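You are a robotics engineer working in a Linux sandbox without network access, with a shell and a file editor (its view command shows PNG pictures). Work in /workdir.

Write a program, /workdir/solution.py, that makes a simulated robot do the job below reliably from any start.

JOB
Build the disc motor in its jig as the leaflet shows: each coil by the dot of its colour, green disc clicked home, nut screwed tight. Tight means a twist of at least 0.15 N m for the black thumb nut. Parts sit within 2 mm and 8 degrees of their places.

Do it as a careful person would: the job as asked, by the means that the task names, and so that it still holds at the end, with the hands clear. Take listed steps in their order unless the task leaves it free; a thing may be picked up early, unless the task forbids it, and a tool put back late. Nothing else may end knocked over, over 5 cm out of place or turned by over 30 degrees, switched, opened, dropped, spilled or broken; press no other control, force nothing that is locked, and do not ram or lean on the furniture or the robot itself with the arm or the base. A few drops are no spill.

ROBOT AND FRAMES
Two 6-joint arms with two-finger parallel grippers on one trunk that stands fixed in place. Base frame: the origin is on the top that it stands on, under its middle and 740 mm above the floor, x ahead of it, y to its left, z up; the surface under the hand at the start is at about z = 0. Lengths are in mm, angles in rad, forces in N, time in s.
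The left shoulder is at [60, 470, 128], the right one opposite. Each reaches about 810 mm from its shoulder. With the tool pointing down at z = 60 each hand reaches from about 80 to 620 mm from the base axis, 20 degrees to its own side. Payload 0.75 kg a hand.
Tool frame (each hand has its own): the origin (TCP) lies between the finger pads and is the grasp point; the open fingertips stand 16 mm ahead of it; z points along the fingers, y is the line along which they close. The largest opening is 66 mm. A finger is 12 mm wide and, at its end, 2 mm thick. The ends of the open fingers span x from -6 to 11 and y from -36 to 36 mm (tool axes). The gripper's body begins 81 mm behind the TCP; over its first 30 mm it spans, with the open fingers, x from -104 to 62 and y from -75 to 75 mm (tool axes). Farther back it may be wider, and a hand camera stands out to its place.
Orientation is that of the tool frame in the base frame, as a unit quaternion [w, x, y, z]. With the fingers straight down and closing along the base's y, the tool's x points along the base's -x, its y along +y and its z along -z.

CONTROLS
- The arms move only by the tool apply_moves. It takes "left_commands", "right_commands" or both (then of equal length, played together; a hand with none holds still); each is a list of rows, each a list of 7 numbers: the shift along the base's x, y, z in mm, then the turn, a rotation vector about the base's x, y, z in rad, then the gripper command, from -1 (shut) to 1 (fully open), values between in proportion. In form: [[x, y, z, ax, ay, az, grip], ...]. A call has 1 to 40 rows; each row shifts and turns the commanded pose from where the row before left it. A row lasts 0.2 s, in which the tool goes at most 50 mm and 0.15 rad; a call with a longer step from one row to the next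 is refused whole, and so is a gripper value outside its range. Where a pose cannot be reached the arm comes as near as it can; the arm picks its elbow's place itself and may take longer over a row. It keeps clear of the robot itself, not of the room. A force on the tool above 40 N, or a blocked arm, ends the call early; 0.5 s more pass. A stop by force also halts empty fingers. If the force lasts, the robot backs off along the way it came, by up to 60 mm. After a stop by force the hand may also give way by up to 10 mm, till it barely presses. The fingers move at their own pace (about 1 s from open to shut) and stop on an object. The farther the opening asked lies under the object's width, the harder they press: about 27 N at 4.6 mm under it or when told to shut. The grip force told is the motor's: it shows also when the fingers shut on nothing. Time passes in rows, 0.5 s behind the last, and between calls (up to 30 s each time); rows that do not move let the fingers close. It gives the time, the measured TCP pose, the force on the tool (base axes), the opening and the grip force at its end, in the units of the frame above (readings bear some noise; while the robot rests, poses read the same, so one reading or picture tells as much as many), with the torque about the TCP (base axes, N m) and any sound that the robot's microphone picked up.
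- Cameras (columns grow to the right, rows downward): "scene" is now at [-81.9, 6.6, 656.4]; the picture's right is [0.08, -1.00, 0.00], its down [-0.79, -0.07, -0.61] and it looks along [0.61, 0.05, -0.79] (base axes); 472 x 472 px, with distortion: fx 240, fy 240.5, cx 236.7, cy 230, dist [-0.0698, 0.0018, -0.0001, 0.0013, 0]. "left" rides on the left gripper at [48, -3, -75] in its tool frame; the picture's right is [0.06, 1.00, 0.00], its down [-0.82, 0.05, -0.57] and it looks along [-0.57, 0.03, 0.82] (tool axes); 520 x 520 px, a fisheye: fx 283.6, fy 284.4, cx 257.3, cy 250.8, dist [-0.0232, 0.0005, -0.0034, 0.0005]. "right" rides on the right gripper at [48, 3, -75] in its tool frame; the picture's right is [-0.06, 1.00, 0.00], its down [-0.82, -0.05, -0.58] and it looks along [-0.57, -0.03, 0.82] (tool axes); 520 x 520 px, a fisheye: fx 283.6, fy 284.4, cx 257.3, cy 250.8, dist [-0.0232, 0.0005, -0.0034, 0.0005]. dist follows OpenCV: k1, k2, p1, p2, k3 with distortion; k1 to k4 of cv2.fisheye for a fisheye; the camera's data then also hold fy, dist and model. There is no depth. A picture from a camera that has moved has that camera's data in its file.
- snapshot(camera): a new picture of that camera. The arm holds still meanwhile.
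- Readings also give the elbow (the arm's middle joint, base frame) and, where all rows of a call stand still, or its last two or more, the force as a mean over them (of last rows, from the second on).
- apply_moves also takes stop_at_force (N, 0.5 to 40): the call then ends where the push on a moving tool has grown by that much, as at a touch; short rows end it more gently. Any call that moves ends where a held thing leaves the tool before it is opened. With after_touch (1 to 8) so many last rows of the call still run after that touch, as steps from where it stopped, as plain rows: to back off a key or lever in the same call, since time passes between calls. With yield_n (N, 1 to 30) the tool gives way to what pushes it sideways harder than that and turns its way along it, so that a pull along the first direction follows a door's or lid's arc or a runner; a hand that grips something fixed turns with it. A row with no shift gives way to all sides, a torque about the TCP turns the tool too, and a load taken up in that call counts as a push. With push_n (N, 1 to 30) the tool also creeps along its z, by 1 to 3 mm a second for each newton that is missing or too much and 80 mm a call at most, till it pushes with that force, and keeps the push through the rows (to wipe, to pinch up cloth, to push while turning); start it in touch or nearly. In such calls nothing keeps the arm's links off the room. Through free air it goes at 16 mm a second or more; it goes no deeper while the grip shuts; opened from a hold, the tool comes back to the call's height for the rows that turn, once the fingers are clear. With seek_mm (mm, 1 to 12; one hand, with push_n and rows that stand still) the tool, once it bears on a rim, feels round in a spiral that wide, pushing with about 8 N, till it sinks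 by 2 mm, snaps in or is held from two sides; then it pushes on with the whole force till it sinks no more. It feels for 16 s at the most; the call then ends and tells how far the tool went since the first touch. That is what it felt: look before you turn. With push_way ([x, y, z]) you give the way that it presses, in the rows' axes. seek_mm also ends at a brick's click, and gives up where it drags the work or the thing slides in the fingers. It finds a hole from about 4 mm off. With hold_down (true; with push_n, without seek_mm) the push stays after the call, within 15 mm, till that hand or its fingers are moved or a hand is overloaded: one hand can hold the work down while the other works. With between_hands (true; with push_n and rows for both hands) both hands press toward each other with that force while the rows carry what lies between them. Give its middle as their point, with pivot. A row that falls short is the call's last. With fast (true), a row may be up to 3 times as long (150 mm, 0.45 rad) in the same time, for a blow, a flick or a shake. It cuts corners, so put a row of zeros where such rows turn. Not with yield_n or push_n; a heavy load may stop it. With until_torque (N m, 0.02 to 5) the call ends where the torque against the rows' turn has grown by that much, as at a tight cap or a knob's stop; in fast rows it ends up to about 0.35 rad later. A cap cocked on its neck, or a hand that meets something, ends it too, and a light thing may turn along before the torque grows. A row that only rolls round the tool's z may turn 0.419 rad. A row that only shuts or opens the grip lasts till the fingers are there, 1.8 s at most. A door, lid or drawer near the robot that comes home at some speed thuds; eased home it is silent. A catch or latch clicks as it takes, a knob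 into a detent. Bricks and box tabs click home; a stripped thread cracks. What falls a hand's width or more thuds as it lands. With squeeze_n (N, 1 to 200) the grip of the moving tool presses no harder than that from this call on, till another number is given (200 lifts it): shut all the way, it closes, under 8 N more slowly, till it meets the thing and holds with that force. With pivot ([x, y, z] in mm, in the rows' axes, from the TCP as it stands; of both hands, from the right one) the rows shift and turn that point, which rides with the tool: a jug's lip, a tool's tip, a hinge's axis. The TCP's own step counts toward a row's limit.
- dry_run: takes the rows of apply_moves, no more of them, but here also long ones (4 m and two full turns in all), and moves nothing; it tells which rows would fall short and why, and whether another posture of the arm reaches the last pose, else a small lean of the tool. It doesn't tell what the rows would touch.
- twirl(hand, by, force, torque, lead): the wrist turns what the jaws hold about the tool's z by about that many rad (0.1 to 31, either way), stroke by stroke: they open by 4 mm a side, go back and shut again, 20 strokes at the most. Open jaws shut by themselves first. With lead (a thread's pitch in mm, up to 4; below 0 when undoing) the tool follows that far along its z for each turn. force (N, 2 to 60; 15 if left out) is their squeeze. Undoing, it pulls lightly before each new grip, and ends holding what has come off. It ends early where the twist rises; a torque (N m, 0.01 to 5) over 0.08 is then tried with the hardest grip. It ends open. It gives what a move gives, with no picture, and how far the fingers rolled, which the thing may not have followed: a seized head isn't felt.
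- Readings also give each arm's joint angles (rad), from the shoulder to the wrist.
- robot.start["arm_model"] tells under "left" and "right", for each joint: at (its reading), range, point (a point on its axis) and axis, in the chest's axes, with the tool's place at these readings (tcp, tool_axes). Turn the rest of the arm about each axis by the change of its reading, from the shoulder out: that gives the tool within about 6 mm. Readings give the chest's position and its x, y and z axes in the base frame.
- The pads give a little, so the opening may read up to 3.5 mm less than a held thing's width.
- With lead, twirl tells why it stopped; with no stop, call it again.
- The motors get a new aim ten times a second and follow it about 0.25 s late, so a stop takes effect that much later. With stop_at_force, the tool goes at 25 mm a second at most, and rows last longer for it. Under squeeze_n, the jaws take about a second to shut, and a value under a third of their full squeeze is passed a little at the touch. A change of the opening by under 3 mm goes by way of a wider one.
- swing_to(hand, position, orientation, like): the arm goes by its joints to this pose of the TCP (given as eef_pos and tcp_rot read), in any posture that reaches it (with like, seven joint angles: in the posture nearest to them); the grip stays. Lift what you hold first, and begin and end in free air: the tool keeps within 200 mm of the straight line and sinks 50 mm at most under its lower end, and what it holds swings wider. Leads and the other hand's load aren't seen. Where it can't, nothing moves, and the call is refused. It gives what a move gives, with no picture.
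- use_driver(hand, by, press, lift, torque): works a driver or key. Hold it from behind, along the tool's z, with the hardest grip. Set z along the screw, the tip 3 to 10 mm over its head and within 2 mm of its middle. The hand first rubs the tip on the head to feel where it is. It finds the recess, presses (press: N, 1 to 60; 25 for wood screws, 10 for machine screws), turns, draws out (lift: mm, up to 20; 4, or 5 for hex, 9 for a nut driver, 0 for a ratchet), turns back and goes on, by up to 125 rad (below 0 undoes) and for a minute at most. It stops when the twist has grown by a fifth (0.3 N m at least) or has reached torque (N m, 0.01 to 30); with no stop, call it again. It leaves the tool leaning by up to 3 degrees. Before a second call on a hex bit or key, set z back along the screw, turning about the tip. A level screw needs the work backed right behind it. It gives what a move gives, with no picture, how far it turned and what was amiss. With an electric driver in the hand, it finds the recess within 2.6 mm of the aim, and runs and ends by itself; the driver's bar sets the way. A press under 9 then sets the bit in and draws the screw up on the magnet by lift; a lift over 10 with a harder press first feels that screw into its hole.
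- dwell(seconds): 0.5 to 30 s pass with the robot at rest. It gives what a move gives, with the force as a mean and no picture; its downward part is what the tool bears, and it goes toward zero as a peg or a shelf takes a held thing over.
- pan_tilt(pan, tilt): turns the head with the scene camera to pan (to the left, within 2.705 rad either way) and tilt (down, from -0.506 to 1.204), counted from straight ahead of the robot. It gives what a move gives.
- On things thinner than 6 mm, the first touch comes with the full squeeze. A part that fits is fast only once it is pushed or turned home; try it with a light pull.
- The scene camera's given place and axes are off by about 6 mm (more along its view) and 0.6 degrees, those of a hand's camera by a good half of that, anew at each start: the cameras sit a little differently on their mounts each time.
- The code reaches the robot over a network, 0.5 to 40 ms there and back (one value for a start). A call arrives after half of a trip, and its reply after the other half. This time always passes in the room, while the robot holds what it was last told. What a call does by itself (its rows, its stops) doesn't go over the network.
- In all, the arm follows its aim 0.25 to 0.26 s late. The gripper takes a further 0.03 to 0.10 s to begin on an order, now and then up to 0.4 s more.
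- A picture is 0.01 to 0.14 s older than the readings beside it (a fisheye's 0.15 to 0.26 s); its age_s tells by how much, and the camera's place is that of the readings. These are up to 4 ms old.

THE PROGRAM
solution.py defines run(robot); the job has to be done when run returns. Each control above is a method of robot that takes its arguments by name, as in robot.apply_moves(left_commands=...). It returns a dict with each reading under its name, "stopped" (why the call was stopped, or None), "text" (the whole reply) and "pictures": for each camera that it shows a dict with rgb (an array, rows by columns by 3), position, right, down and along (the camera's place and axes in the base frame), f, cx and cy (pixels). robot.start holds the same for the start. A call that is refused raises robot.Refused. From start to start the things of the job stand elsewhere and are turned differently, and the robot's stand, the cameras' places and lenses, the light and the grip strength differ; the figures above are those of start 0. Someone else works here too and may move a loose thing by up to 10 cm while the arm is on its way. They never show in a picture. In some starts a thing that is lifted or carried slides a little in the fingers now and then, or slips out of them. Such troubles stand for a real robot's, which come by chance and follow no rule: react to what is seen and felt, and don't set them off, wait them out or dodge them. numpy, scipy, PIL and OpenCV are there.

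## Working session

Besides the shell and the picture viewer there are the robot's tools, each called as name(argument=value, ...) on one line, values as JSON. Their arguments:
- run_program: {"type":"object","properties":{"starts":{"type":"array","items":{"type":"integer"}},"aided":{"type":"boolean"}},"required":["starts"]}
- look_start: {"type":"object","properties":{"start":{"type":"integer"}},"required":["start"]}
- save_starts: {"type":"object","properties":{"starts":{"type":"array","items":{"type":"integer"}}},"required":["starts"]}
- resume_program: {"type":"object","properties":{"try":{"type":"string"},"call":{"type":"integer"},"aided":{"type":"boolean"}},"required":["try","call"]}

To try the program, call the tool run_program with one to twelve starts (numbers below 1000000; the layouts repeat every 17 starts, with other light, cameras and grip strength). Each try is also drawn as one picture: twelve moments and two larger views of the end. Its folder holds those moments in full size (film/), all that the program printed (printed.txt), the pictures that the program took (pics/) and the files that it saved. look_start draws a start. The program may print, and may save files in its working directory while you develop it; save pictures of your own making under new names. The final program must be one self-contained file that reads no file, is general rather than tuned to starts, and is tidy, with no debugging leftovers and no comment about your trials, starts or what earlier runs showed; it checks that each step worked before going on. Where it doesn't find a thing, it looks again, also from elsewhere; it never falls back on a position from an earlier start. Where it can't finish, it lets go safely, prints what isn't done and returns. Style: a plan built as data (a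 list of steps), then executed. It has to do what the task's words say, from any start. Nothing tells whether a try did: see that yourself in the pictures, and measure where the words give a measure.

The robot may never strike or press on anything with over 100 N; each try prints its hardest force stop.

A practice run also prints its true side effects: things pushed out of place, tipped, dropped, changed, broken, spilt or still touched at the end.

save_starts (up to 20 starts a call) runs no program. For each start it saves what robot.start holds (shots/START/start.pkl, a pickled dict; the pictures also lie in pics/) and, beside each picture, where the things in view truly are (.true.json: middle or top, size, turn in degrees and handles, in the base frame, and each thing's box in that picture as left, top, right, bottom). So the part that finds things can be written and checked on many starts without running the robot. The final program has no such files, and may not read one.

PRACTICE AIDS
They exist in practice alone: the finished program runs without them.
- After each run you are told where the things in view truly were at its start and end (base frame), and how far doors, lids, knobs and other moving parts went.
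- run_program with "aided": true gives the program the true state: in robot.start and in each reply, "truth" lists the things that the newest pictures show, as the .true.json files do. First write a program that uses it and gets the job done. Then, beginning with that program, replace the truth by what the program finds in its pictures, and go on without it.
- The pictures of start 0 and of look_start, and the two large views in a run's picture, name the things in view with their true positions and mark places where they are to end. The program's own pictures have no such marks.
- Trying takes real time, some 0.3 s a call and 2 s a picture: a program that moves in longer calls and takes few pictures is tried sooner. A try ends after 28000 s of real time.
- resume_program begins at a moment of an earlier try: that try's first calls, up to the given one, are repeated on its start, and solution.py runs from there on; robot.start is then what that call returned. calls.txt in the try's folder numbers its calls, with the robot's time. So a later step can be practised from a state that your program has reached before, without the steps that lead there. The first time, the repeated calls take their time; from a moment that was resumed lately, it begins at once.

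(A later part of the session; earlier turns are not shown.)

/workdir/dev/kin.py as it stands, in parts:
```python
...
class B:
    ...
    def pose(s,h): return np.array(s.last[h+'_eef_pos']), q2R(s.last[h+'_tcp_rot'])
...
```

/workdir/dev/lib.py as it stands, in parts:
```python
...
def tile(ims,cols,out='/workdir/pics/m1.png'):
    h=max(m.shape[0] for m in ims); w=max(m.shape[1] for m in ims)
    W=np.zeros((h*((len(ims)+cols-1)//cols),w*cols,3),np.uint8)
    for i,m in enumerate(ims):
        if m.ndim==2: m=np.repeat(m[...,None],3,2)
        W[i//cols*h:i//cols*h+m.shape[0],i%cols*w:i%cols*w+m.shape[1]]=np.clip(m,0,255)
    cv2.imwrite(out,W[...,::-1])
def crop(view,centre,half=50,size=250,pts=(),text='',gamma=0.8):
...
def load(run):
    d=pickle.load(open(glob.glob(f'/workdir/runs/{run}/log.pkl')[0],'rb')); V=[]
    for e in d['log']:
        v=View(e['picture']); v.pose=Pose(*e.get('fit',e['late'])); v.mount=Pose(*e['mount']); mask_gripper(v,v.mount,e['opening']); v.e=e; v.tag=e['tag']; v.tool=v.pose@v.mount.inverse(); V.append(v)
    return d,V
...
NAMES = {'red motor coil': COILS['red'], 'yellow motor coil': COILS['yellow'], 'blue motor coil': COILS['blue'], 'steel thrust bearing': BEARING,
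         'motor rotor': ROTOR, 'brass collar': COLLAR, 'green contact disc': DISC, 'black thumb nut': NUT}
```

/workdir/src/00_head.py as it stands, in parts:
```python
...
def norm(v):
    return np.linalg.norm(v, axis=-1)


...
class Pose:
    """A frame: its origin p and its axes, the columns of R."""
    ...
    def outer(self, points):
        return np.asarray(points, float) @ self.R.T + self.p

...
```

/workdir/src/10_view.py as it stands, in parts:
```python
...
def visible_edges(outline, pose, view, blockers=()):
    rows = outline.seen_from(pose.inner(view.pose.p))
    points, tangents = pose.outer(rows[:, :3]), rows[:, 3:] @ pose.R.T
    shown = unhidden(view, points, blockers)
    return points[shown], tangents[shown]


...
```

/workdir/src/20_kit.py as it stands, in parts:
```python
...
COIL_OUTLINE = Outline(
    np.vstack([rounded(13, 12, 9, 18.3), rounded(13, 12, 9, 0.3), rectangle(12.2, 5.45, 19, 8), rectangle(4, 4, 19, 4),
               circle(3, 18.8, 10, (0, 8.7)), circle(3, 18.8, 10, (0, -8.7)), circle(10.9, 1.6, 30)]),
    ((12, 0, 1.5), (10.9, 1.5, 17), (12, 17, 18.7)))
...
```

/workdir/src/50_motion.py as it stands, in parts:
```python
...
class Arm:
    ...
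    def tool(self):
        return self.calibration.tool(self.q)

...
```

```bash
cd /workdir && cat src/80_work.py dev/log.py dev/e4.py dev/lib.py dev/build.py dev/layouts.py
```

```text
# ---------------------------------------------------------------- the work

ROUGHLY = np.array([1.2, 1.2, 4, 0.025, 0.025, 0.03])
CLOSELY = np.array([0.7, 0.7, 2.5, 0.02, 0.02, 0.025])
FINELY = np.array([0.4, 0.4, 2.2, 0.014, 0.014, 0.016])


class Bench:
    """The two arms, and what is known of the things before them."""

    def __init__(self, robot):
        self.robot = robot
        self.parts = []
        self.arms = []
        self.views = []

    def set_up(self):
        scene = View(self.robot.start["pictures"]["scene"])
        board, _ = match_stator(scene, (350, 0), 200, 3, np.arange(-12, 12.1, 3) * DEG)
        self.arms = [Arm(self.robot, side, board.inverse()) for side in SIDES]
        for arm in self.arms:
            self.calibrate(arm)

    def calibrate(self, arm):
        for count, (swing, distance) in enumerate(((0, 200), (-35, 165), (35, 165))):
            view = self.look_at(arm, PLATE_TOP * UP, distance, swing * DEG)
            guess = Pose()
            if not count:
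                view.pose, view.open[:] = arm.mount, 1
                arm.mount = find_fingers([view], FULL_OPENING).pose.inverse() @ arm.mount
                view = arm.picture()
                guess, _ = match_stator(view, (0, 0), 45, 1.5, np.arange(-9, 9.1, 1.5) * DEG)
            self.sight_stator(arm, view, guess)

    def sight_stator(self, arm, view, guess=Pose(), blockers=()):
        """Fits the stator to the view, and learns from that where the hand is."""
        fit = fit_outline(STATOR, guess, [view], stiffness(3 * [4] + 3 * [0.03]), (5, 4, 3, 2, 1.2, 1.2), blockers)
        if fit.count < 80 or fit.support < 0.5:
            return False
        tool = fit.pose.inverse() @ arm.tool
        lever = np.eye(6)
        lever[:3, 3:] = np.cross(np.eye(3), tool.p).T
        covariance = 4 * np.linalg.inv(fit.information + stiffness(3 * [10] + 3 * [0.1]))
        arm.calibration.learn(arm.q, tool, lever @ covariance @ lever.T)
        view.pose = tool @ arm.mount
        return True

    def park(self, arm):
        place = Pose(arm.root + (240, -40 * arm.sign, 130), DOWN)
        if norm(arm.tool.p - place.p) > 40:
            self.travel(arm, place)

    def make_way(self, arm):
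        for other in self.arms:
            if other is not arm:
                self.park(other)

    def travel(self, arm, tool, load=np.zeros((0, 3)), without=None, **options):
        """Up, across and down, no higher than the things in between ask."""
        obstacles = Obstacles(part for part in self.parts if part is not without)
        skin = np.vstack([gripper_skin(max(arm.opening, arm.grip)), load])
        start = arm.tool
        for height in min(start.p[2], tool.p[2]) + np.arange(0, 200, 12):
            ends = [np.clip(arm.joints(end.raised(max(height - end.p[2], 0))), JOINT_LOW, JOINT_HIGH)
                    for end in (start, tool)]
            count = int(norm(ends[1] - ends[0]) / 0.03) + 2
            if all(obstacles.distance(arm.calibration.tool(q).outer(skin)).min() > 10 for q in np.linspace(*ends, count)):
                break
        rise = [start.raised(z - start.p[2]) for z in np.arange(start.p[2] + 20, height - 5, 20)]
        fall = [tool.raised(z - tool.p[2]) for z in np.arange(tool.p[2], height - 5, 20)[::-1]]
        path = [*map(arm.joints, rise), *ends, *map(arm.joints, fall)]
        arm.follow(np.clip(path, JOINT_LOW, JOINT_HIGH), **options)

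    def viewpoint(self, arm, target, distance, swing, pitch=35 * DEG):
        """A tool pose from which the camera sees the target, as nearly as may be from this side."""
        obstacles, skin = Obstacles(self.parts), gripper_skin(FULL_OPENING)
        changes = sorted(np.ndindex(13, 6, 4), key=lambda c: abs(c[0] - 6) + 1.1 * c[1] + 2.5 * c[2])
        for aside, lower, farther in changes:
            direction = heading(target - arm.root) + swing + (aside - 6) * 15 * DEG
            axes = leaning(direction, pitch + (6 * lower - 30) * DEG)
            eye = target - distance * (1 + 0.25 * farther) * (axes @ (-0.5, 0, 0.866))
            tool = Pose(eye - axes @ arm.mount.p, axes)
            if in_range(arm.joints(tool)) and obstacles.distance(tool.outer(skin)).min() > 16:
                return tool
        return None

    def look_at(self, arm, target, distance, swing=0.0):
        tool = self.viewpoint(arm, target, distance, swing)
        if tool is None:
            raise Setback(f"the {arm.side} hand cannot get a view")
        self.make_way(arm)
        arm.grip = FULL_OPENING
        self.travel(arm, tool, rest=2)
        return arm.picture()

    def take(self, part, move):
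        """Grips the part and lifts it a little; returns its pose in the tool frame."""
        arm, kind, hold = move.arm, part.kind, move.hold
        hover = np.ptp(kind.grip_levels) + 2 * kind.radius * norm(part.pose.axis[:2]) * (kind.radius < 20) + 16
        self.make_way(arm)
        arm.grip = move.opening
        self.travel(arm, part.pose.raised(hover) @ hold.inverse(), rest=2)
        view = arm.picture()
        fit = refit(kind, part.pose, view, self.blockers(part))
        self.note('hover', fit.pose.minus(part.pose), fit.support, view=view, kind=kind, hold=arm.tool.inverse() @ fit.pose)
        if fit.support < 0.4:
            raise Setback(f"the {kind.name} is no longer where it was seen")
        arm.settle(hold, fit.pose.raised(hover - 8), ROUGHLY)
        arm.straight(fit.pose.raised(5) @ hold.inverse(), pace=6)
        arm.settle(hold, fit.pose.raised(5), CLOSELY)
        for _ in range(2):
            short = (arm.tool @ hold).p[2] - fit.pose.p[2]
            if short > -0.5:
                arm.sink(hold, short + 2)
        self.note('at part', (arm.tool @ hold).minus(fit.pose))
        hold = arm.tool.inverse() @ fit.pose
        arm.set_grip(0)
        if abs(arm.opening + 2.5 - kind.grip_width) > 6:
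            raise Setback(f"the fingers missed the {kind.name}")
        arm.straight(arm.tool.raised(22), pace=10, rest=1)
        return self.inspect(arm, kind, hold)[0]

    def blockers(self, part=None):
        return [(Pose(), SHAFT)] + [(other.pose, other.kind.outline.cylinders) for other in self.parts if other is not part]

    def inspect(self, arm, kind, hold):
        """Sees how the part sits in the fingers."""
        view = arm.picture()
        fit = refit_held(kind, arm.tool, hold, view)
        self.note('held', (arm.tool.inverse() @ fit.pose).minus(hold), fit.support, arm.opening, view=view, kind=kind, hold=arm.tool.inverse() @ fit.pose)
        if fit.support < 0.25:
            raise Setback(f"the {kind.name} is not to be seen between the fingers")
        return arm.tool.inverse() @ fit.pose, view

    def bring(self, part, move, hold, height):
        self.travel(move.arm, move.target.raised(height) @ hold.inverse(), hold.outer(part.kind.skin), part, rest=2)
        return self.inspect(move.arm, part.kind, hold)

    def let_go(self, arm, rise):
        arm.press(FINGERTIPS, 0)
        arm.set_grip(arm.opening + 9)
        arm.straight(arm.tool.raised(rise), pace=12, rest=1)

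    def set_down(self, part, move, hold):
        arm = move.arm
        hold, _ = self.bring(part, move, hold, 18)
        arm.straight(move.target.raised(6) @ hold.inverse(), pace=8)
        arm.settle(hold, move.target.raised(6), ROUGHLY)
        arm.sink(hold, (arm.tool @ hold).p[2] - move.target.p[2] + 3)
        self.note('down', (arm.tool @ hold).minus(move.target))
        part.pose = move.target
        self.let_go(arm, 35)

    def thread_on(self, part, move, hold, entry):
        arm, seat = move.arm, move.target
        hold, view = self.bring(part, move, hold, entry + 12)
        self.sight_stator(arm, view, blockers=self.blockers(part)[1:] + [(arm.tool @ hold, part.kind.outline.cylinders)])
        height = lambda: (arm.tool @ hold).p[2] - seat.p[2]
        arm.straight(seat.raised(entry + 5) @ hold.inverse(), pace=6)
        level = entry
        for attempt in range(5):
            arm.settle(hold, seat.raised(level + 5), FINELY)
            self.note('settled', (arm.tool @ hold).minus(seat))
            arm.sink(hold, height() - level + 6)
            self.note('sunk', (arm.tool @ hold).minus(seat))
            while 4 < height() < level - 2.5:
                level = height()
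                if level > 11:
                    arm.straight(seat.raised(max(level - 12, 5)) @ hold.inverse(), pace=5, free=False)
                else:
                    arm.sink(hold, level + 2)
                self.note('  slid', (arm.tool @ hold).minus(seat))
            if height() <= 4:
                break
            level = height()
            arm.straight(arm.tool.raised(6), pace=6)
        arm.press(hold, 8)
        self.note('pressed', (arm.tool @ hold).minus(seat))
        return hold
import pickle, traceback
np.set_printoptions(precision=1, suppress=True, linewidth=200)
LOG = []; NOTES = open('notes.txt', 'w')
TAG = ['']
TRUTH = {}
def D6(e): return e * [1, 1, 1, 57.3, 57.3, 57.3]
_picture = Arm.picture
class Tap:
    def __init__(s, robot):
        s._r = robot; s.start = robot.start; s.Refused = robot.Refused; s.n = 0; s.last = None
    def __getattr__(s, name):
        def call(**k):
            s.n += 1; s.last = getattr(s._r, name)(**k); return s.last
        return call
def picture(self):
    v = _picture(self); r = self.robot.last
    v.entry = dict(side=self.side, picture=r['pictures'][self.side], q=self.q.copy(), pose=(v.pose.p, v.pose.R), opening=self.opening, tag=TAG[0],
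                    mount=(self.mount.p, self.mount.R), truth=r.get('truth'), call=self.robot.n, notes=[])
    LOG.append(v.entry)
    return v
Arm.picture = picture
def save(b):
    for e in LOG:
        a = [a for a in b.arms if a.side == e['side']][0]; P = a.calibration.tool(e['q']) @ a.mount; e['late'] = (P.p, P.R)
    pickle.dump(dict(log=LOG, moves=MOVES, truth=b.robot.start.get('truth'), cal={a.side: a.calibration.values for a in b.arms}), open('log.pkl', 'wb'))
_sight = Bench.sight_stator
def sight(self, arm, view, *a, **k):
    t = arm.tool; ok = _sight(self, arm, view, *a, **k)
    if ok: view.entry['fit'] = (view.pose.p, view.pose.R)
    if VERBOSE: print('  sight', arm.side[0], ok, D6((view.pose @ arm.mount.inverse()).minus(t)), file=NOTES)
    return ok
Bench.sight_stator = sight
VERBOSE = True
MOVES = []
_send = Arm.send
def send(self, aims, **k):
    a0, q0 = self.aim.copy(), self.q.copy(); ok = _send(self, aims, **k); r = self.reply
    MOVES.append(dict(side=self.side, a0=a0, q0=q0, aims=np.array(aims), q=self.q.copy(), k=k, call=self.robot.n, tag=TAG[0], grip=self.grip, opening=self.opening,
                      force=r[self.side + '_wrist_force'], moment=r[self.side + '_moment'], text=r['text'], stopped=r['stopped'], time=r['time'], tool=(self.tool.p, self.tool.R)))
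    return ok
Arm.send = send
def note(self, what, *vals, view=None, kind=None, hold=None):
    if view is not None: view.entry.update(kind=kind.name, hold=(hold.p, hold.R))
    if VERBOSE: print(' ', self.robot.n, what, *[D6(v) if np.shape(v) == (6,) else np.round(v, 2) for v in vals], file=NOTES, flush=True)
Bench.note = note
NAMES = {'red motor coil': COILS['red'], 'yellow motor coil': COILS['yellow'], 'blue motor coil': COILS['blue'], 'steel thrust bearing': BEARING,
         'motor rotor': ROTOR, 'brass collar': COLLAR, 'green contact disc': DISC, 'black thumb nut': NUT}
def true_parts(truth, S=None):
    if S is None: S = np.array([t for t in truth if t['name'] == 'motor stator'][0]['centre']) * [1, 1, 0]
    return [Part(NAMES[t['name']], Pose((*(t['centre'] - S)[:2], t['foot_top_z'][0]), rot_z(t['yaw'] * DEG))) for t in truth if t['name'] in NAMES], S
def extra(r): return ' | '.join(l for l in r['text'].split('\n') if not l.startswith(('left_', 'right_', 'chest', 'head', 'time')))
def run(robot):
    b = Bench(Tap(robot))
    try:
        b.set_up(); b.parts, S = true_parts(robot.start['truth'])
        steps = [(COILS[c], Pose(on_ring(40, a, 25), rot_z(a)), 43) for c, a in POSTS] + [(k, Pose(z * UP), 101) for k, z in ((DISC, 44), (BEARING, 57), (ROTOR, 49), (COLLAR, 83), (NUT, 99))]
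        for kind, seat, top in steps:
            part = [p for p in b.parts if p.kind is kind and not p.mounted][0]; entry = top - seat.p[2]
            goal = Goal(seat, evenly(2 if kind.keyed else 24), entry + 12, True, kind is NUT)
            while not part.mounted:
                P = Planner(b.arms, b.parts, part); move = P.next_move(P.picks(part.pose), part.pose.p, goal); arm = move.arm
                print('==', kind.name, arm.side, 'cost %.1f slant %.0f' % (move.cost, 180 - move.hold.tilt / DEG), 'phi %.0f' % (heading(move.hold.R[1]) / DEG), move.final, 'call', b.robot.n, file=NOTES)
                TAG[0] = 'take ' + kind.name; hold = b.take(part, move)
                TAG[0] = 'put ' + kind.name
                if not move.final:
                    b.set_down(part, move, hold); continue
                hold = b.thread_on(part, move, hold, entry)
                if kind is DISC:
                    for f in (14,):
                        arm.press(hold, f); b.note(f'press {f}', (arm.tool @ hold).minus(move.target)); pass
                if kind is NUT:
                    for i in range(4):
                        r = b.robot.twirl(hand=arm.side, by=25, force=20, torque=0.25, lead=1); arm.read(r); print(extra(r), D6((arm.tool @ hold).minus(move.target)))
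                        if r['stopped']: break
                    arm.aim = arm.q
                b.let_go(arm, 30); TAG[0] = 'done ' + kind.name; arm.picture()
                part.pose, part.mounted = move.target, True
    except Exception: print(traceback.format_exc()[-700:])
    save(b)
import glob,pickle,json,sys,time
for _f in sorted(glob.glob('/workdir/src/[0-9]*.py')): exec(compile(open(_f).read(),_f,'exec'))
np.set_printoptions(precision=2, suppress=True, linewidth=200)
def tile(ims,cols,out='/workdir/pics/m1.png'):
    h=max(m.shape[0] for m in ims); w=max(m.shape[1] for m in ims)
    W=np.zeros((h*((len(ims)+cols-1)//cols),w*cols,3),np.uint8)
    for i,m in enumerate(ims):
        if m.ndim==2: m=np.repeat(m[...,None],3,2)
        W[i//cols*h:i//cols*h+m.shape[0],i%cols*w:i%cols*w+m.shape[1]]=np.clip(m,0,255)
    cv2.imwrite(out,W[...,::-1])
def crop(view,centre,half=50,size=250,pts=(),text='',gamma=0.8):
    c=view.project(centre) if len(centre)==3 else np.array(centre,float); k=size/(2*half)
    M=np.array([[-k,0,size/2+k*c[0]],[0,-k,size/2+k*c[1]]])
    m=cv2.warpAffine((255*(view.rgb/255)**gamma).astype(np.uint8),M,(size,size),flags=cv2.INTER_CUBIC)
    for P,col in zip(pts,[(255,0,255),(0,255,0),(0,255,255)]):
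        for u in view.project(P)@M[:,:2].T+M[:,2]:
            if abs(u).max()<2000: cv2.circle(m,(int(u[0]*16),int(u[1]*16)),9,col,-1,cv2.LINE_AA,4)
    for i,t in enumerate(text.split('\n')): cv2.putText(m,t,(2,11+12*i),0,0.38,(255,255,0),1,cv2.LINE_AA)
    return m
def load(run):
    d=pickle.load(open(glob.glob(f'/workdir/runs/{run}/log.pkl')[0],'rb')); V=[]
    for e in d['log']:
        v=View(e['picture']); v.pose=Pose(*e.get('fit',e['late'])); v.mount=Pose(*e['mount']); mask_gripper(v,v.mount,e['opening']); v.e=e; v.tag=e['tag']; v.tool=v.pose@v.mount.inverse(); V.append(v)
    return d,V
def D6(e): return e*[1,1,1,57.3,57.3,57.3]
NAMES = {'red motor coil': COILS['red'], 'yellow motor coil': COILS['yellow'], 'blue motor coil': COILS['blue'], 'steel thrust bearing': BEARING,
         'motor rotor': ROTOR, 'brass collar': COLLAR, 'green contact disc': DISC, 'black thumb nut': NUT}
import glob,sys
parts=[open(f).read().rstrip('\n') for f in sorted(glob.glob('/workdir/src/[0-9]*.py'))]
parts+=[open('/workdir/dev/'+f).read().rstrip('\n') for f in sys.argv[1:]]
src='\n\n\n'.join(parts)+'\n'
compile(src,'solution.py','exec')
open('/workdir/solution.py','w').write(src); print(len(src.split('\n')),'lines')
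import json,glob,numpy as np
AB={'red motor coil':'R','yellow motor coil':'Y','blue motor coil':'B','steel thrust bearing':'be','motor rotor':'ro','brass collar':'co','green contact disc':'di','black thumb nut':'nu'}
def things(s):
    T={}
    for f in glob.glob(f'/workdir/shots/{s}/pics/*.true.json'):
        for t in json.load(open(f))['things']: T[(t['name'],tuple(t['centre']))]=t
    return list(T.values())
if __name__=='__main__':
  for s in range(17):
    T=things(s); S=[t for t in T if t['name']=='motor stator'][0]; c=np.array(S['centre'])
    print(s,c[:2].astype(int),' '.join(f"{AB[t['name']]}({t['centre'][0]-c[0]:.0f},{t['centre'][1]-c[1]:.0f}{'' if t['foot_top_z'][0]==15 and t['tilt']==0 else ',z%d,t%d'%(t['foot_top_z'][0],t['tilt'])})" for t in T if t['name'] in AB))
```

```bash
cd /workdir && python dev/layouts.py; cat runs/015_start15/notes.txt | head -150; ls runs/015_start15 runs/015_start15/pics | head -30; cat shots/0/pics/*scene*.true.json | head -c 3000
```

```text
0 [359  25] R(111,95) Y(-43,165) B(0,120) R(0,180) Y(-98,27) B(44,181) be(-111,135) ro(93,-229) co(149,170,z-2,t53) di(-108,-223) nu(93,253)
1 [359 -75] R(70,120) Y(-109,195) B(24,133) R(-51,213) Y(-128,84) B(70,180) be(45,284,z-1,t44) ro(7,-170,z15,t1) co(162,43,z0,t180) di(-170,-185,z-4,t11) nu(88,294,z0,t0)
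2 [359 -75] R(48,137) Y(-57,157) B(-30,108) R(-29,199) Y(-163,122,z0,t90) B(70,180) be(-155,-65,z0,t0) ro(97,-232) co(-157,66,z0,t0) di(-72,-165) nu(70,245)
3 [309 -75] R(114,73) Y(-53,191) B(12,107) R(3,157) Y(-132,121) B(48,212) be(-138,189) ro(69,-231) co(-94,74) di(-130,-209) nu(118,247)
4 [309 -75] R(84,134) Y(-110,201) B(0,120) R(-41,254) Y(-155,116,z0,t39) B(89,183) be(-169,-65,z0,t180) ro(66,-228,z15,t1) co(-60,170) di(-117,-210) nu(43,312,z0,t180)
5 [359 -75] R(95,83) Y(-131,215) B(20,111) R(-27,172) Y(-70,120) B(45,156) be(116,236) ro(-6,-193) co(-161,262,z0,t0) di(-157,-160,z0,t13) nu(113,321,z0,t0)
6 [359 -75] R(70,120) Y(-37,167) B(0,120) R(23,200) Y(-124,135) B(113,159) be(-126,268) ro(-164,41,z-3,t13) co(159,279,z0,t0) di(-22,-194) nu(102,228)
7 [309 -75] R(100,89) Y(-105,204) B(46,120) R(-23,177) Y(-98,72) B(119,197) be(-122,30) ro(72,-165) co(-84,252) di(-136,-167) nu(73,269)
8 [309  25] R(99,81) Y(-104,153) B(12,108) R(-9,214) Y(-45,111) B(105,201) be(-18,286,z-3,t40) ro(72,-165) co(-165,123,z0,t0) di(-86,-236) nu(27,309,z0,t180)
9 [359 -75] R(94,91) Y(-101,178) B(-19,154) R(-54,224) Y(-115,56) B(95,203) be(97,140) ro(72,-165) co(-151,178,z0,t0) di(-114,-214) nu(35,243)
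10 [359 -75] R(12,138) Y(-131,165) B(-46,144) R(-45,213) Y(-166,70,z0,t0) B(65,210) be(-105,254) ro(75,-238) co(112,18) di(-157,-133,z-5,t13) nu(42,272)
11 [359 -75] R(103,34) Y(-70,180) B(0,120) R(0,180) Y(-162,74,z-4,t90) B(92,135) be(-168,135,z0,t0) ro(74,-179,z15,t2) co(-26,222) di(-109,-224) nu(100,244)
12 [359 -25] R(101,108) Y(-82,164) B(0,120) R(12,193) Y(-104,100) B(70,180) be(124,329,z0,t0) ro(85,-159,z14,t2) co(-130,161) di(-127,-221) nu(103,229)
13 [359 -75] R(99,106) Y(-91,163) B(0,120) R(-17,208) Y(-127,33) B(105,159) be(103,228) ro(3,-156) co(-168,182,z0,t0) di(-156,-183,z-5,t13) nu(44,271)
14 [359 -75] R(86,107) Y(-110,171) B(0,120) R(15,162) Y(-118,56) B(121,182) be(55,295,z0,t0) ro(15,-233) co(-159,193,z0,t0) di(-150,-152,z-4,t14) nu(98,248)
15 [359 -75] R(70,120) Y(-165,155,z0,t0) B(0,120) R(21,174) Y(-56,139) B(70,180) be(-97,57) ro(72,-165) co(117,114) di(-128,-163) nu(41,231)
16 [359 -75] R(98,107) Y(-125,198) B(-13,148) R(3,205) Y(-121,130) B(70,180) be(15,254) ro(72,-165) co(-119,33) di(-154,-168,z-4,t13) nu(119,293,z0,t0)
  sight l True [-1.2 -3.8 -2.5 -2.7  1.1  3.1]
  sight l True [ 0.3  0.1  0.4 -0.3 -0.1  0.2]
  sight l True [-0.5  0.  -1.5  0.1 -0.2 -0.1]
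  sight r True [ 4.3  3.9 -0.6 -1.3 -3.   0.5]
  sight r True [-0.5  0.  -0.4 -0.  -0.3 -0.1]
  sight r True [-0.1 -0.3 -0.2 -0.1  0.2  0.1]
== red coil right cost 2.7 slant 24 phi 90 True call 16
  18 hover [ 1.3 -1.1 -0.8 -0.2 -0.1 -0.1] 0.75
  23 at part [ 1.6 -0.1  1.1 -0.2  0.1 -0.8]
  26 held [-0.7  1.4 -0.3 -0.   0.1  0.3] 0.74 22.7
  28 held [-0.1 -0.  -0.  -0.  -0.   0.2] 0.72 22.7
  sight r True [-0.5 -0.   0.2 -0.3  0.1  0.1]
  32 settled [ 0.5 -0.2 22.4 -0.2 -0.2 -0.3]
  33 sunk [-0.6  0.1 10.5 -0.7  0.9 -0.6]
  34   slid [-0.1  0.1 -0.1 -1.1  1.7 -1.3]
  35 pressed [-0.1 -0.  -0.1 -1.2  1.8 -1.2]
== yellow coil right cost 0.6 slant 12 phi -90 True call 39
  42 hover [ 0.9  0.2 -1.3  0.1 -0.2 -0.5] 0.74
  49 at part [ 0.1  0.7  1.2  0.1 -0.1 -0.1]
  52 held [-0.9 -0.6 -0.2  0.  -0.3  0.1] 0.71 22.7
  55 held [ 0.3  0.  -0.3 -0.1  0.2 -0. ] 0.75 22.7
  sight r True [-0.   0.2 -0.3 -0.   0.3 -0.1]
  60 settled [-0.6 -0.3 21.3  0.5 -0.1 -0.2]
  61 sunk [-0.1  1.5 17.   0.8 -0.1 -0.1]
  65 settled [ 0.2  0.2 24.   0.7 -0.4 -0.1]
  66 sunk [ 1.   3.6 18.   1.1 -0.3 -0.8]
  69 settled [-0.1  0.5 25.7  0.4 -0.   0.1]
  70 sunk [ 0.6  3.5 17.9  0.7  0.2 -0.2]
  79 settled [-0.1  1.4 22.1  0.2  0.3 -0.1]
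  80 sunk [ 0.2  5.  17.8  0.8  0.5 -0.1]
  85 settled [-0.3  0.5 23.4 -0.3  0.4  0. ]
  86 sunk [-0.1  2.9 17.7  0.   0.7 -0.4]
  88 pressed [-3.3  0.5 20.6 -0.3  1.2 -0.4]
== blue coil right cost 3.1 slant 12 phi -90 True call 92
  94 hover [ 0.7  0.9 -1.3 -0.3  0.1 -0.1] 0.71
  101 at part [ 0.3  1.7  1.2  0.1 -0.1 -0.5]
  104 held [ 0.5 -0.2  0.5 -0.  -0.   0.8] 0.69 22.7
  106 held [ 0.1 -0.  -0.1 -0.   0.   0. ] 0.7 22.7
  sight r True [-0.7 -0.6 -0.1  0.  -0.1 -0.1]
  114 settled [-0.5 -0.3 22.2  0.5 -0.3 -0.1]
  115 sunk [ 0.1  1.4 16.   0.6 -0.1  0. ]
  121 settled [ 0.1  0.5 19.9  0.3  0.1 -0.1]
  122 sunk [ 1.8  1.8 14.9  0.4 -0.1  0.1]
  126 settled [ 0.5 -0.5 21.7 -0.2  0.3  0.2]
  127 sunk [ 1.2  1.2 12.8 -0.3  0.6  0.2]
  133 settled [ 0.3 -0.4 18.2 -0.9  0.9  0.2]
  134 sunk [ 0.7  0.2  8.  -1.2  1.2  0.3]
  135   slid [ 0.6  0.4 -0.7 -1.4  1.5  0.3]
  136 pressed [ 0.4  0.4 -1.4 -1.2  1.4  0.2]
== red coil left cost 1.1 slant 24 phi -90 True call 140
  143 hover [-1.3  0.  -1.5 -0.1 -0.2 -0.1] 0.66
  149 at part [-0.  -0.   1.5 -0.1  0.6  0.4]
  152 held [-0.9  0.1 -0.7  0.  -0.4 -0.4] 0.68 22.7
  154 held [ 0.1 -0.   0.1  0.   0.3 -0.1] 0.65 22.7
  sight l True [ 0.8 -0.1  0.1  0.4  0.1 -0.1]
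  158 settled [ 0.1  0.3 21.2 -0.1  0.1 -0.3]
  159 sunk [-0.3  0.  16.3  0.   0.3 -0.1]
  163 settled [ 0.2  0.4 22.9 -0.1  0.5 -0.7]
  164 sunk [-0.1 -0.6 16.5  0.2  0.6 -0.7]
  167 settled [ 0.1  0.1 23.4  0.2  0.6 -0.5]
  168 sunk [ 0.8 -1.1 17.1  0.7  0.8 -0.7]
  172 settled [ 0.3  0.3 24.3  1.   1.1 -0.8]
  173 sunk [ 1.9 -0.8 18.   1.3  0.9 -0.8]
  178 settled [ 0.2  0.6 23.8 -0.1  0.6 -0.3]
  179 sunk [ 1.8 -0.1 18.1  0.2  0.5 -0. ]
  181 pressed [ 3.1  2.3 18.3  1.3  0.5  0.1]
== yellow coil left cost 1.1 slant 24 phi -90 True call 185
  187 hover [-0.5 -1.1  0.2  0.1  0.5  0.5] 0.71
  192 at part [ 1.4  0.2  1.9  0.5 -0.6 -0.3]
  195 held [-0.3  0.6 -0.7 -0.1  0.4  1.1] 0.65 22.7
  197 held [ 0.3  0.  -0.5 -0.  -0.1  0.1] 0.66 22.7
  sight l True [ 0.9  0.3 -1.7 -0.2 -0.1 -0.2]
  198 settled [ 0.3 -0.  21.2  0.1  0.1 -0. ]
  199 sunk [ 0.3 -0.6 17.2 -0.1  0.1 -0.2]
  204 settled [-0.2  0.1 24.8 -0.3  0.8 -0. ]
  205 sunk [ 0.7 -1.8 17.  -0.   0.5 -0.6]
  210 settled [-0.4 -0.1 22.6  0.4  1.  -0.1]
  211 sunk [ 0.7 -1.4 17.1  0.3  0.8  0. ]
  217 settled [-0.  -0.5 23.2  0.6  1.3  0.4]
  218 sunk [ 0.6 -1.1 17.   1.1  0.7 -0. ]
  225 settled [-0.3 -0.5 20.8  1.2  1.5  0.3]
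  226 sunk [ 0.4 -0.9 14.6  1.4  1.4 -0. ]
  228 pressed [ 0.   0.5 17.3  1.2  1.3  0.1]
== blue coil left cost 3.6 slant 34 phi 180 True call 232
  234 hover [-1.1 -0.2 -1.1 -0.1  0.1 -0.1] 0.59
  240 at part [-0.1 -0.4  1.4  0.8 -1.  -0.6]
  243 held [-1.2 -0.1  1.2  0.1 -0.2 -0.1] 0.6 24.8
  245 held [ 0.  -0.1  0.3  0.1  0.1 -0. ] 0.6 24.8
  sight l True [ 0.2  0.3 -0.8 -0.1 -0.1 -0. ]
  248 settled [-0.1  0.2 20.9 -0.1  0.  -0.8]
  249 sunk [ 1.4 -2.2 17.1 -0.6 -0.3 -0.8]
  255 settled [-0.2 -0.4 21.3 -0.1  0.8 -0.4]
  256 sunk [ 0.6 -2.4 17.1 -0.4  0.6 -0.6]
  262 settled [-0.  -0.6 25.1  0.4  0.9 -0.8]
  263 sunk [ 0.8 -2.8 16.4  0.3  0.4 -1.5]
  270 settled [-0.7 -0.7 21.6  1.   1.4 -0.8]
  271 sunk [ 1.2 -2.9 14.9  0.9  0.9 -1. ]
  279 settled [ 0.2  0.  20.3  1.5  1.6 -0.6]
  280 sunk [ 1.6 -2.6 16.4  1.5  1.  -1.1]
  282 pressed [-0.7 -0.5 18.1  2.3  1.5 -1.6]
== green disc right cost 0.1 slant 0 phi -75 True call 286
  289 hover [-0.5  0.8 -1.  -0.3  0.1  0. ] 0.8
  296 at part [-0.2  0.6  0.6  0.2  0.1 -0.7]
  299 held [ 0.6  0.6 -0.2  0.  -0.1 -0. ] 0.67 28.1
  301 held [0.  0.  0.1 0.1 0.  0. ] 0.7 27.8
  sight r False [-0.  0.  0. -0.  0. -0.]
  307 settled [-0.2 -0.2 63.1  0.5 -0.1 -0.2]
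  308 sunk [-0.6  0.4 48.4 -0.4  1.   0. ]
  309   slid [-0.5  0.7 34.7 -0.3  0.1  0. ]
  310   slid [-1.5  0.4 19.2 -0.3  0.3  0.2]
  311   slid [-0.2  0.1  5.3 -0.1 -0.1 -0.2]
  312   slid [ 0.2  0.4  5.1  0.1 -0.2 -0.3]
  316 settled [ 0.6  0.4 11.6  0.1 -0.1  0.1]
  317 sunk [ 0.6  1.1  5.2 -0.3  0.4 -0.5]
  318 settled [-0.2  0.4  9.  -0.5  0.6 -0.6]
  319 sunk [ 0.7  1.4  7.4 -0.4  0.7 -0.7]
  322 settled [ 0.5  0.1 14.7 -0.8  1.  -0.1]
  323 sunk [ 0.5  1.4  5.6 -1.   1.5 -0.2]
  330 settled [ 0.3  0.7  9.9  0.6  0.2 -0. ]
  331 sunk [ 0.3  1.4  5.4  0.3  0.6 -0.5]
  333 pressed [ 0.   2.   8.6  0.2  0.9 -0.7]
  334 press 14 [-0.4  0.7  5.4 -0.4  1.2 -0.7]
== bearing right cost 0.0 slant 0 phi 165 True call 338
  340 hover [ 0.4 -0.  -1.2 -0.  -0.1  0. ] 0.67
  344 at part [-0.1 -0.1  1.1 -0.   0.2  0.1]
  347 held [-0.7  0.2  2.   0.   0.1  0. ] 0.62 24.3
  349 held [ 0.7 -0.3 -0.9 -0.  -0.2 -0. ] 0.63 24.3
  sight r True [-0.3 -0.3 -1.8  0.1 -0.1  0. ]
  350 settled [-0.2  0.2 47.9 -0.2  0.1 -0.2]
  351 sunk [-1.8 -0.2 32.4 -0.9  0.9 -0.2]
  352   slid [ 0.5  0.6 23.8  0.5 -0.4 -0.1]
  353   slid [ 0.5  0.4  7.4  0.1 -0.1  0.2]
  354   slid [1.1 0.9 4.  0.  0.1 0.2]
  355   slid [1.3 1.2 3.9 0.2 0.1 0.2]
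  356 pressed [1.3 1.2 3.8 0.2 0.1 0.2]
== rotor right cost 0.1 slant 0 phi -150 True call 360
  362 hover [-0.6 -0.2 -0.8  0.2 -0.2 -0. ] 0.83
  365 at part [-2.   0.3 -3.8  0.1  0.7 -0.1]
  368 held [-0.6  1.1 -1.  -0.  -0.7 -0. ] 0.73 43.7
  370 held [ 0.2  0.  -0.3 -0.   0.1  0. ] 0.74 43.7
  sight r False [-0.  0.  0. -0.  0. -0.]
  375 settled [-0.2  0.1 54.5 -0.1  0.5 -0.3]
  376 sunk [-0.2  1.3 46.9 -0.4  0.9 -0.3]
  377   slid [ 0.5 -0.2 34.2  0.2  0.1 -0.2]
  378   slid [ 1.4 -1.1 24.2  0.3 -0.5 -0.1]
  379   slid [-0.2  0.5 11.4  0.  -0.2  0.1]
  380   slid [-0.1  0.   5.3  0.   0.   0.1]
  381   slid [-0.1  0.3  5.   0.2  0.   0.1]
  387 settled [-0.1  0.3  9.3  0.1  0.3  0.4]
  388 sunk [ 0.4  0.6  5.  -0.1  0.5  0.4]
runs/015_start15:
calls.txt
film
film.png
log.pkl
notes.txt
pics
printed.txt
solution.py

runs/015_start15/pics:
000_left.json
000_left.png
000_right.json
000_right.png
000_scene.json
000_scene.png
004_left.json
004_left.png
005_left.json
005_left.png
007_left.json
007_left.png
010_left.json
010_left.png
014_right.json
014_right.png
015_right.json
015_right.png
017_right.json
{"time_s": 0.0, "things": [{"name": "red motor coil", "centre": [470.0, 120.0, 25.0], "size": [26.0, 24.0, 19.0], "yaw": 106.0, "tilt": 0, "foot_top_z": [15.0, 34.0], "box": [212, 208, 220, 218]}, {"name": "yellow motor coil", "centre": [316.0, 190.0, 25.0], "size": [26.0, 24.0, 19.0], "yaw": -45.0, "tilt": 0, "foot_top_z": [15.0, 34.0], "box": [182, 242, 192, 253]}, {"name": "blue motor coil", "centre": [359.0, 145.0, 25.0], "size": [26.0, 24.0, 19.0], "yaw": -90.0, "tilt": 0, "foot_top_z": [15.0, 34.0], "box": [199, 233, 208, 242]}, {"name": "red motor coil", "centre": [359.0, 205.0, 25.0], "size": [26.0, 24.0, 19.0], "yaw": -90.0, "tilt": 0, "foot_top_z": [15.0, 34.0],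 "box": [180, 232, 190, 241]}, {"name": "yellow motor coil", "centre": [261.0, 52.0, 25.0], "size": [26.0, 24.0, 19.0], "yaw": -68.0, "tilt": 0, "foot_top_z": [15.0, 34.0], "box": [224, 261, 234, 272]}, {"name": "blue motor coil", "centre": [403.0, 206.0, 25.0], "size": [26.0, 24.0, 19.0], "yaw": -55.0, "tilt": 0, "foot_top_z": [15.0, 34.0], "box": [183, 221, 192, 231]}, {"name": "steel thrust bearing", "centre": [248.0, 160.0, 20.0], "size": [26.0, 26.0, 9.0], "yaw": -72.0, "tilt": 0, "foot_top_z": [15.0, 24.0], "box": [188, 264, 197, 273]}, {"name": "motor rotor", "centre": [452.0, -204.0, 32.0], "size": [106.0, 106.0, 34.0], "yaw": -172.0, "tilt": 0, "foot_top_z": [15.0, 49.0], "box": [293, 212, 325, 237]}, {"name": "brass collar", "centre": [508.0, 195.0, 11.0], "size": [22.0, 22.0, 9.0], "yaw": 18.0, "tilt": 53, "foot_top_z": [-2.0, 25.0]}, {"name": "green contact disc", "centre": [251.0, -198.0, 22.0], "size": [106.0, 106.0, 13.0], "yaw": -105.0, "tilt": 0, "foot_top_z": [15.0, 28.0], "box": [295, 262, 332, 296]}, {"name": "black thumb nut", "centre": [452.0, 278.0, 22.0], "size": [28.0, 28.0, 14.0], "yaw": -38.0, "tilt": 0, "foot_top_z": [15.0, 29.0], "box": [167, 210, 175, 219]}, {"name": "grey work shirt", "centre": [338.0, -421.0, 46.0], "corners": [[251.0, -507.0, 70.0], [432.0, -522.0, 14.0], [418.0, -327.0, 5.0], [292.0, -304.0, 9.0]], "top_z": 141.0, "own_corners": [[433.0, -463.0, 2.0], [404.0, -445.0, 2.0], [435.0, -382.0, 31.0], [433.0, -394.0, 4.0]], "lies_open": 0.12, "neck": [280.0, -399.0, 80.0], "box": [342, 226, 433, 290]}, {"name": "blue work shirt", "centre": [326.0, 488.0, 44.0], "corners": [[237.0, 559.0, 3.0], [259.0, 344.0, 7.0], [434.0, 417.0, 10.0], [389.0, 563.0, 62.0]], "top_z": 145.0, "own_corners": [[233.0, 480.0, 3.0], [336.0, 505.0, 2.0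], [245.0, 364.0, 12.0], [258.0, 547.0, 1.0]], "lies_open": 0.12, "neck": [434.0, 456.0, 5.0], "box": [59, 196, 139, 268]}, {"name": "motor stator", "centre": [359.0, 25.0, 58.0], "size": [132.0, 132.0, 86.0], "yaw": -90.0, "tilt": 0, "foot_top_z": [15.0, 101.0], "box": [217, 224, 262, 261]}, {"name": "motor board", "centre": [359.0, 25.0, 12.0], "size": [550.0, 280.0, 23.0], "yaw": -90.0, "tilt": 0, "foot_top_z": [0.0, 23.0], "box": [145, 205, 333, 291]}, {"name": "motor leaflet", "centre": [629.0, 25.0, 133.0]
```

View /workdir/start0/pics/000_scene.png

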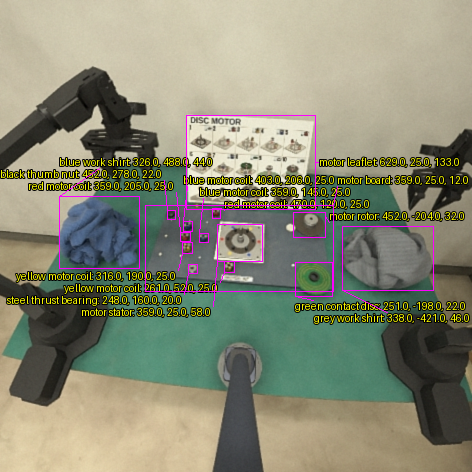

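```bash
cd /workdir && cat > solution.py <<'EOF'
import numpy as np
def extra(r): return ' | '.join(l for l in r['text'].split('\n') if not l.startswith(('left_', 'right_', 'chest', 'head')))
def run(robot):
    s = robot.start
    side = 'left' if s['left_opening'] < 40 else 'right'
    print(side, s[side+'_eef_pos'], s['time'])
    r = robot.apply_moves(**{side+'_commands': [[0,0,0,0,0,0,-1]]*4}, push_n=8, seek_mm=4, push_way=[0,0,-1])
    print(r[side+'_eef_pos'], r['stopped'], extra(r))
EOF
sed -n '58,63p' runs/015_start15/calls.txt | cut -c1-200
```

```text
58 98.7 s apply_moves
59 99.4 s apply_moves
60 100.2 s apply_moves
61 101.6 s apply_moves
62 102.5 s apply_moves
63 103.3 s apply_moves
```

resume_program(try="015_start15", call=60)

```text
start 15: the program ran to its end; ended at 120 s after 1 calls; force stops 0; side effects: motor stator is still touched; motor coil yellow is still touched; picture: runs/016_start15/film.png
truly, at the start (base frame, mm): red motor coil middle [429.0, 45.0, 25.0], turned -90.0 degrees; yellow motor coil middle [194.0, 80.0, 10.0], turned 40.0 degrees; blue motor coil middle [359.0, 45.0, 25.0], turned -90.0 degrees; red motor coil middle [380.0, 99.0, 25.0], turned 50.0 degrees; yellow motor coil middle [303.0, 64.0, 25.0], turned 163.0 degrees; blue motor coil middle [429.0, 105.0, 25.0], turned -90.0 degrees; steel thrust bearing middle [262.0, -18.0, 20.0], turned -52.0 degrees; motor rotor middle [431.0, -240.0, 32.0], turned -90.0 degrees; brass collar middle [476.0, 39.0, 20.0], turned -124.0 degrees; green contact disc middle [231.0, -238.0, 22.0], turned -138.0 degrees; black thumb nut middle [400.0, 156.0, 22.0], turned -25.0 degrees; motor stator middle [359.0, -75.0, 58.0], turned -90.0 degrees; blue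 work shirt middle [326.0, 388.0, 44.0], its own corners (two of the hem, then the upper outer ends) [[233.0, 380.0, 3.0], [336.0, 405.0, 2.0], [245.0, 264.0, 12.0], [258.0, 447.0, 1.0]], the middle of its top edge [434.0, 356.0, 5.0], 12% lying open; motor board middle [359.0, -75.0, 12.0], turned -90.0 degrees; motor leaflet middle [619.0, -72.0, 133.0], turned -88.0 degrees
truly, at the end (base frame, mm): red motor coil middle [358.0, -116.0, 35.0], turned -90.0 degrees; yellow motor coil middle [393.0, -95.0, 35.0], turned 151.0 degrees; blue motor coil middle [359.0, 45.0, 25.0], turned -90.0 degrees; red motor coil middle [380.0, 99.0, 25.0], turned 50.0 degrees; yellow motor coil middle [303.0, 64.0, 25.0], turned 163.0 degrees; blue motor coil middle [429.0, 105.0, 25.0], turned -90.0 degrees; steel thrust bearing middle [262.0, -18.0, 20.0], turned -52.0 degrees; motor rotor middle [431.0, -240.0, 32.0], turned -90.0 degrees; brass collar middle [476.0, 39.0, 20.0], turned -124.0 degrees; green contact disc middle [231.0, -238.0, 22.0], turned -138.0 degrees; black thumb nut middle [400.0, 156.0, 22.0], turned -25.0 degrees; motor stator middle [359.0, -75.0, 58.0], turned -90.0 degrees; motor board middle [359.0, -75.0, 12.0], turned -90.0 degrees; motor leaflet middle [619.0, -72.0, 133.0], turned -88.0 degrees; blue work shirt middle [326.0, 388.0, 44.0], its own corners (two of the hem, then the upper outer ends) [[233.0, 380.0, 3.0], [336.0, 405.0, 2.0], [245.0, 264.0, 12.0], [258.0, 447.0, 1.0]], the middle of its top edge [434.0, 356.0, 5.0], 12% lying open; grey work shirt middle [338.0, -521.0, 46.0], its own corners (two of the hem, then the upper outer ends) [[433.0, -563.0, 2.0], [404.0, -545.0, 2.0], [435.0, -482.0, 31.0], [433.0, -494.0, 4.0]],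 the middle of its top edge [280.0, -499.0, 80.0], 12% lying open
right [396.6, -98.4, 67.7] 100.2
[396.2, -99.9, 46.2] None time: 119.5 | right joints allow a turn about the tool's z of: [1.92, -4.189] | the right tool went since the first touch: [-2.0, -1.3, 0.4]
```

resume_program(try="015_start15", call=158)

```text
start 15: the program ran to its end; ended at 213 s after 1 calls; force stops 0; side effects: motor stator is still touched; motor coil red is still touched; picture: runs/017_start15/film.png
truly, at the start (base frame, mm): red motor coil middle [429.0, 45.0, 25.0], turned -90.0 degrees; yellow motor coil middle [194.0, 80.0, 10.0], turned 40.0 degrees; blue motor coil middle [359.0, 45.0, 25.0], turned -90.0 degrees; red motor coil middle [380.0, 99.0, 25.0], turned 50.0 degrees; yellow motor coil middle [303.0, 64.0, 25.0], turned 163.0 degrees; blue motor coil middle [429.0, 105.0, 25.0], turned -90.0 degrees; steel thrust bearing middle [262.0, -18.0, 20.0], turned -52.0 degrees; motor rotor middle [431.0, -240.0, 32.0], turned -90.0 degrees; brass collar middle [476.0, 39.0, 20.0], turned -124.0 degrees; green contact disc middle [231.0, -238.0, 22.0], turned -138.0 degrees; black thumb nut middle [400.0, 156.0, 22.0], turned -25.0 degrees; motor stator middle [359.0, -75.0, 58.0], turned -90.0 degrees; blue work shirt middle [326.0, 388.0, 44.0], its own corners (two of the hem, then the upper outer ends) [[233.0, 380.0, 3.0], [336.0, 405.0, 2.0], [245.0, 264.0, 12.0], [258.0, 447.0, 1.0]], the middle of its top edge [434.0, 356.0, 5.0], 12% lying open; motor board middle [359.0, -75.0, 12.0], turned -90.0 degrees; motor leaflet middle [619.0, -72.0, 133.0], turned -88.0 degrees
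truly, at the end (base frame, mm): red motor coil middle [358.0, -114.0, 35.0], turned -90.0 degrees; yellow motor coil middle [378.0, -85.0, 38.0], turned -87.0 degrees; blue motor coil middle [393.0, -54.0, 35.0], turned -150.0 degrees; red motor coil middle [358.0, -35.0, 35.0], turned 91.0 degrees; yellow motor coil middle [303.0, 64.0, 25.0], turned 163.0 degrees; blue motor coil middle [429.0, 105.0, 25.0], turned -90.0 degrees; steel thrust bearing middle [262.0, -18.0, 20.0], turned -52.0 degrees; motor rotor middle [431.0, -240.0, 32.0], turned -90.0 degrees; brass collar middle [476.0, 39.0, 20.0], turned -124.0 degrees; green contact disc middle [231.0, -238.0, 22.0], turned -138.0 degrees; black thumb nut middle [400.0, 156.0, 22.0], turned -25.0 degrees; motor stator middle [359.0, -75.0, 58.0], turned -90.0 degrees; motor board middle [359.0, -75.0, 12.0], turned -90.0 degrees; grey work shirt middle [338.0, -521.0, 46.0], its own corners (two of the hem, then the upper outer ends) [[433.0, -563.0, 2.0], [404.0, -545.0, 2.0], [435.0, -482.0, 31.0], [433.0, -494.0, 4.0]], the middle of its top edge [280.0, -499.0, 80.0], 12% lying open; motor leaflet middle [619.0, -72.0, 133.0], turned -88.0 degrees; blue work shirt middle [326.0, 388.0, 44.0], its own corners (two of the hem, then the upper outer ends) [[233.0, 380.0, 3.0], [336.0, 405.0, 2.0], [245.0, 264.0, 12.0], [258.0, 447.0, 1.0]], the middle of its top edge [434.0, 356.0, 5.0], 12% lying open
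left [359.4, -31.5, 63.9] 203.7
[357.0, -32.1, 42.7] stopped in row 4 (left hand): it sank and bears again, or is held from two sides; the commanded pose is now the measured one time: 213.3 | left joints allow a turn about the tool's z of: [2.094, -3.84] | the left tool went since the first touch: [-3.9, 1.9, -18.3] | stopped in row 4 (left hand): it sank and bears again, or is held from two sides; the commanded pose is now the measured one
```

```bash
cd /workdir && cat > dev/d1.py <<'EOF'
from lib import *
d,V=load('015_start15')
ims=[]
for v in V:
    if 'coil' in v.tag and ('hold' in v.e or 'done' in v.tag):
        if 'hold' in v.e:
            P=v.tool@Pose(*v.e['hold'])
            if v.tag.startswith('put'):
                ims.append(crop(v,P.outer([0,0,5]),75,400,[visible_edges(COIL_OUTLINE,P,v)[0]],v.tag+' %d'%v.e['call']))
tile(ims,3)
EOF
cd dev && python d1.py
```

```text
(no output)
```

View /workdir/pics/m1.png

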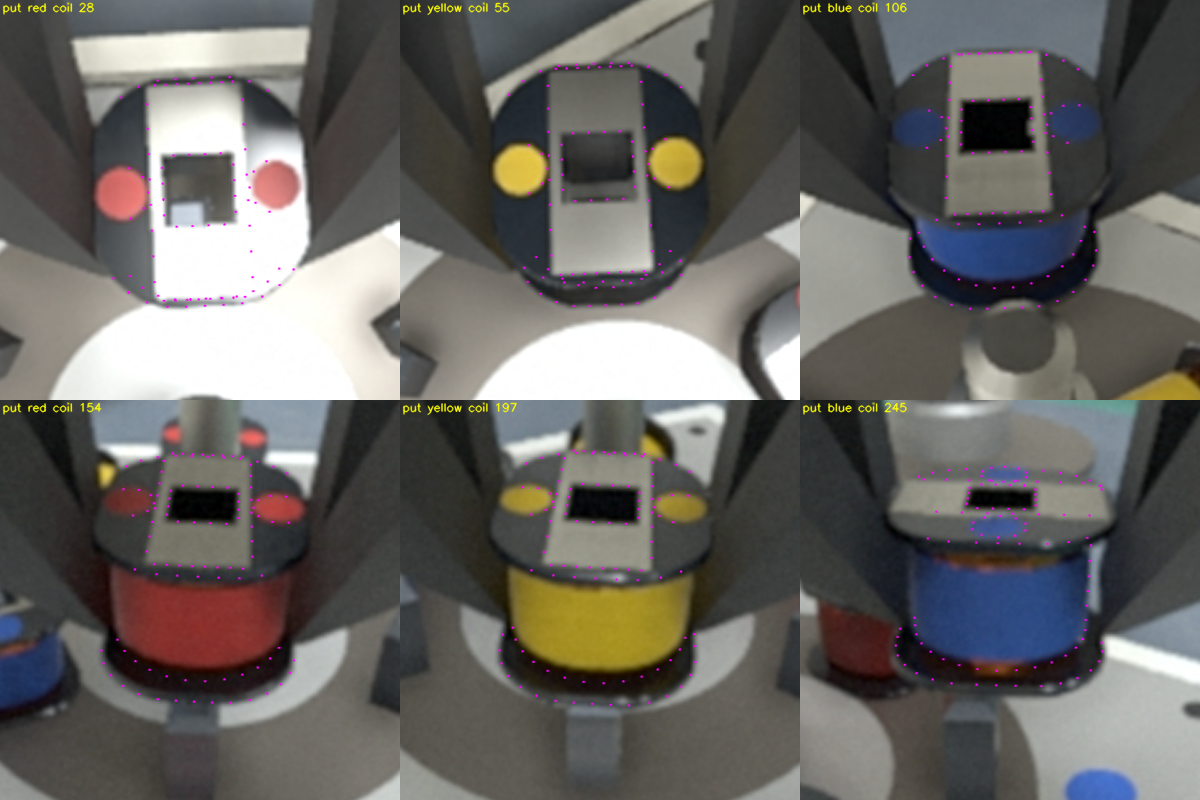

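```bash
cd /workdir/dev && cat > d2.py <<'EOF'
from lib import *
import sys
ims=[]
for run in ('014*','015_start37','015_start7'):
  d,V=load(run)
  for v in V:
    if 'hold' in v.e and 'coil' not in v.tag:
        K=[k for k in NAMES.values() if k.name==v.e['kind']][0]
        if K.name in sys.argv[1:]:
            P=v.tool@Pose(*v.e['hold']); dist=norm(P.p-v.pose.p)
            ims.append(crop(v,P.outer([0,0,K.height/2]),min(1.35*K.radius*284/dist,220),400,[visible_edges(K.outline,P,v)[0]],v.tag+' %d'%v.e['call']))
tile(ims[:12],3)
EOF
python d2.py "green disc" rotor
```

```text
(no output)
```

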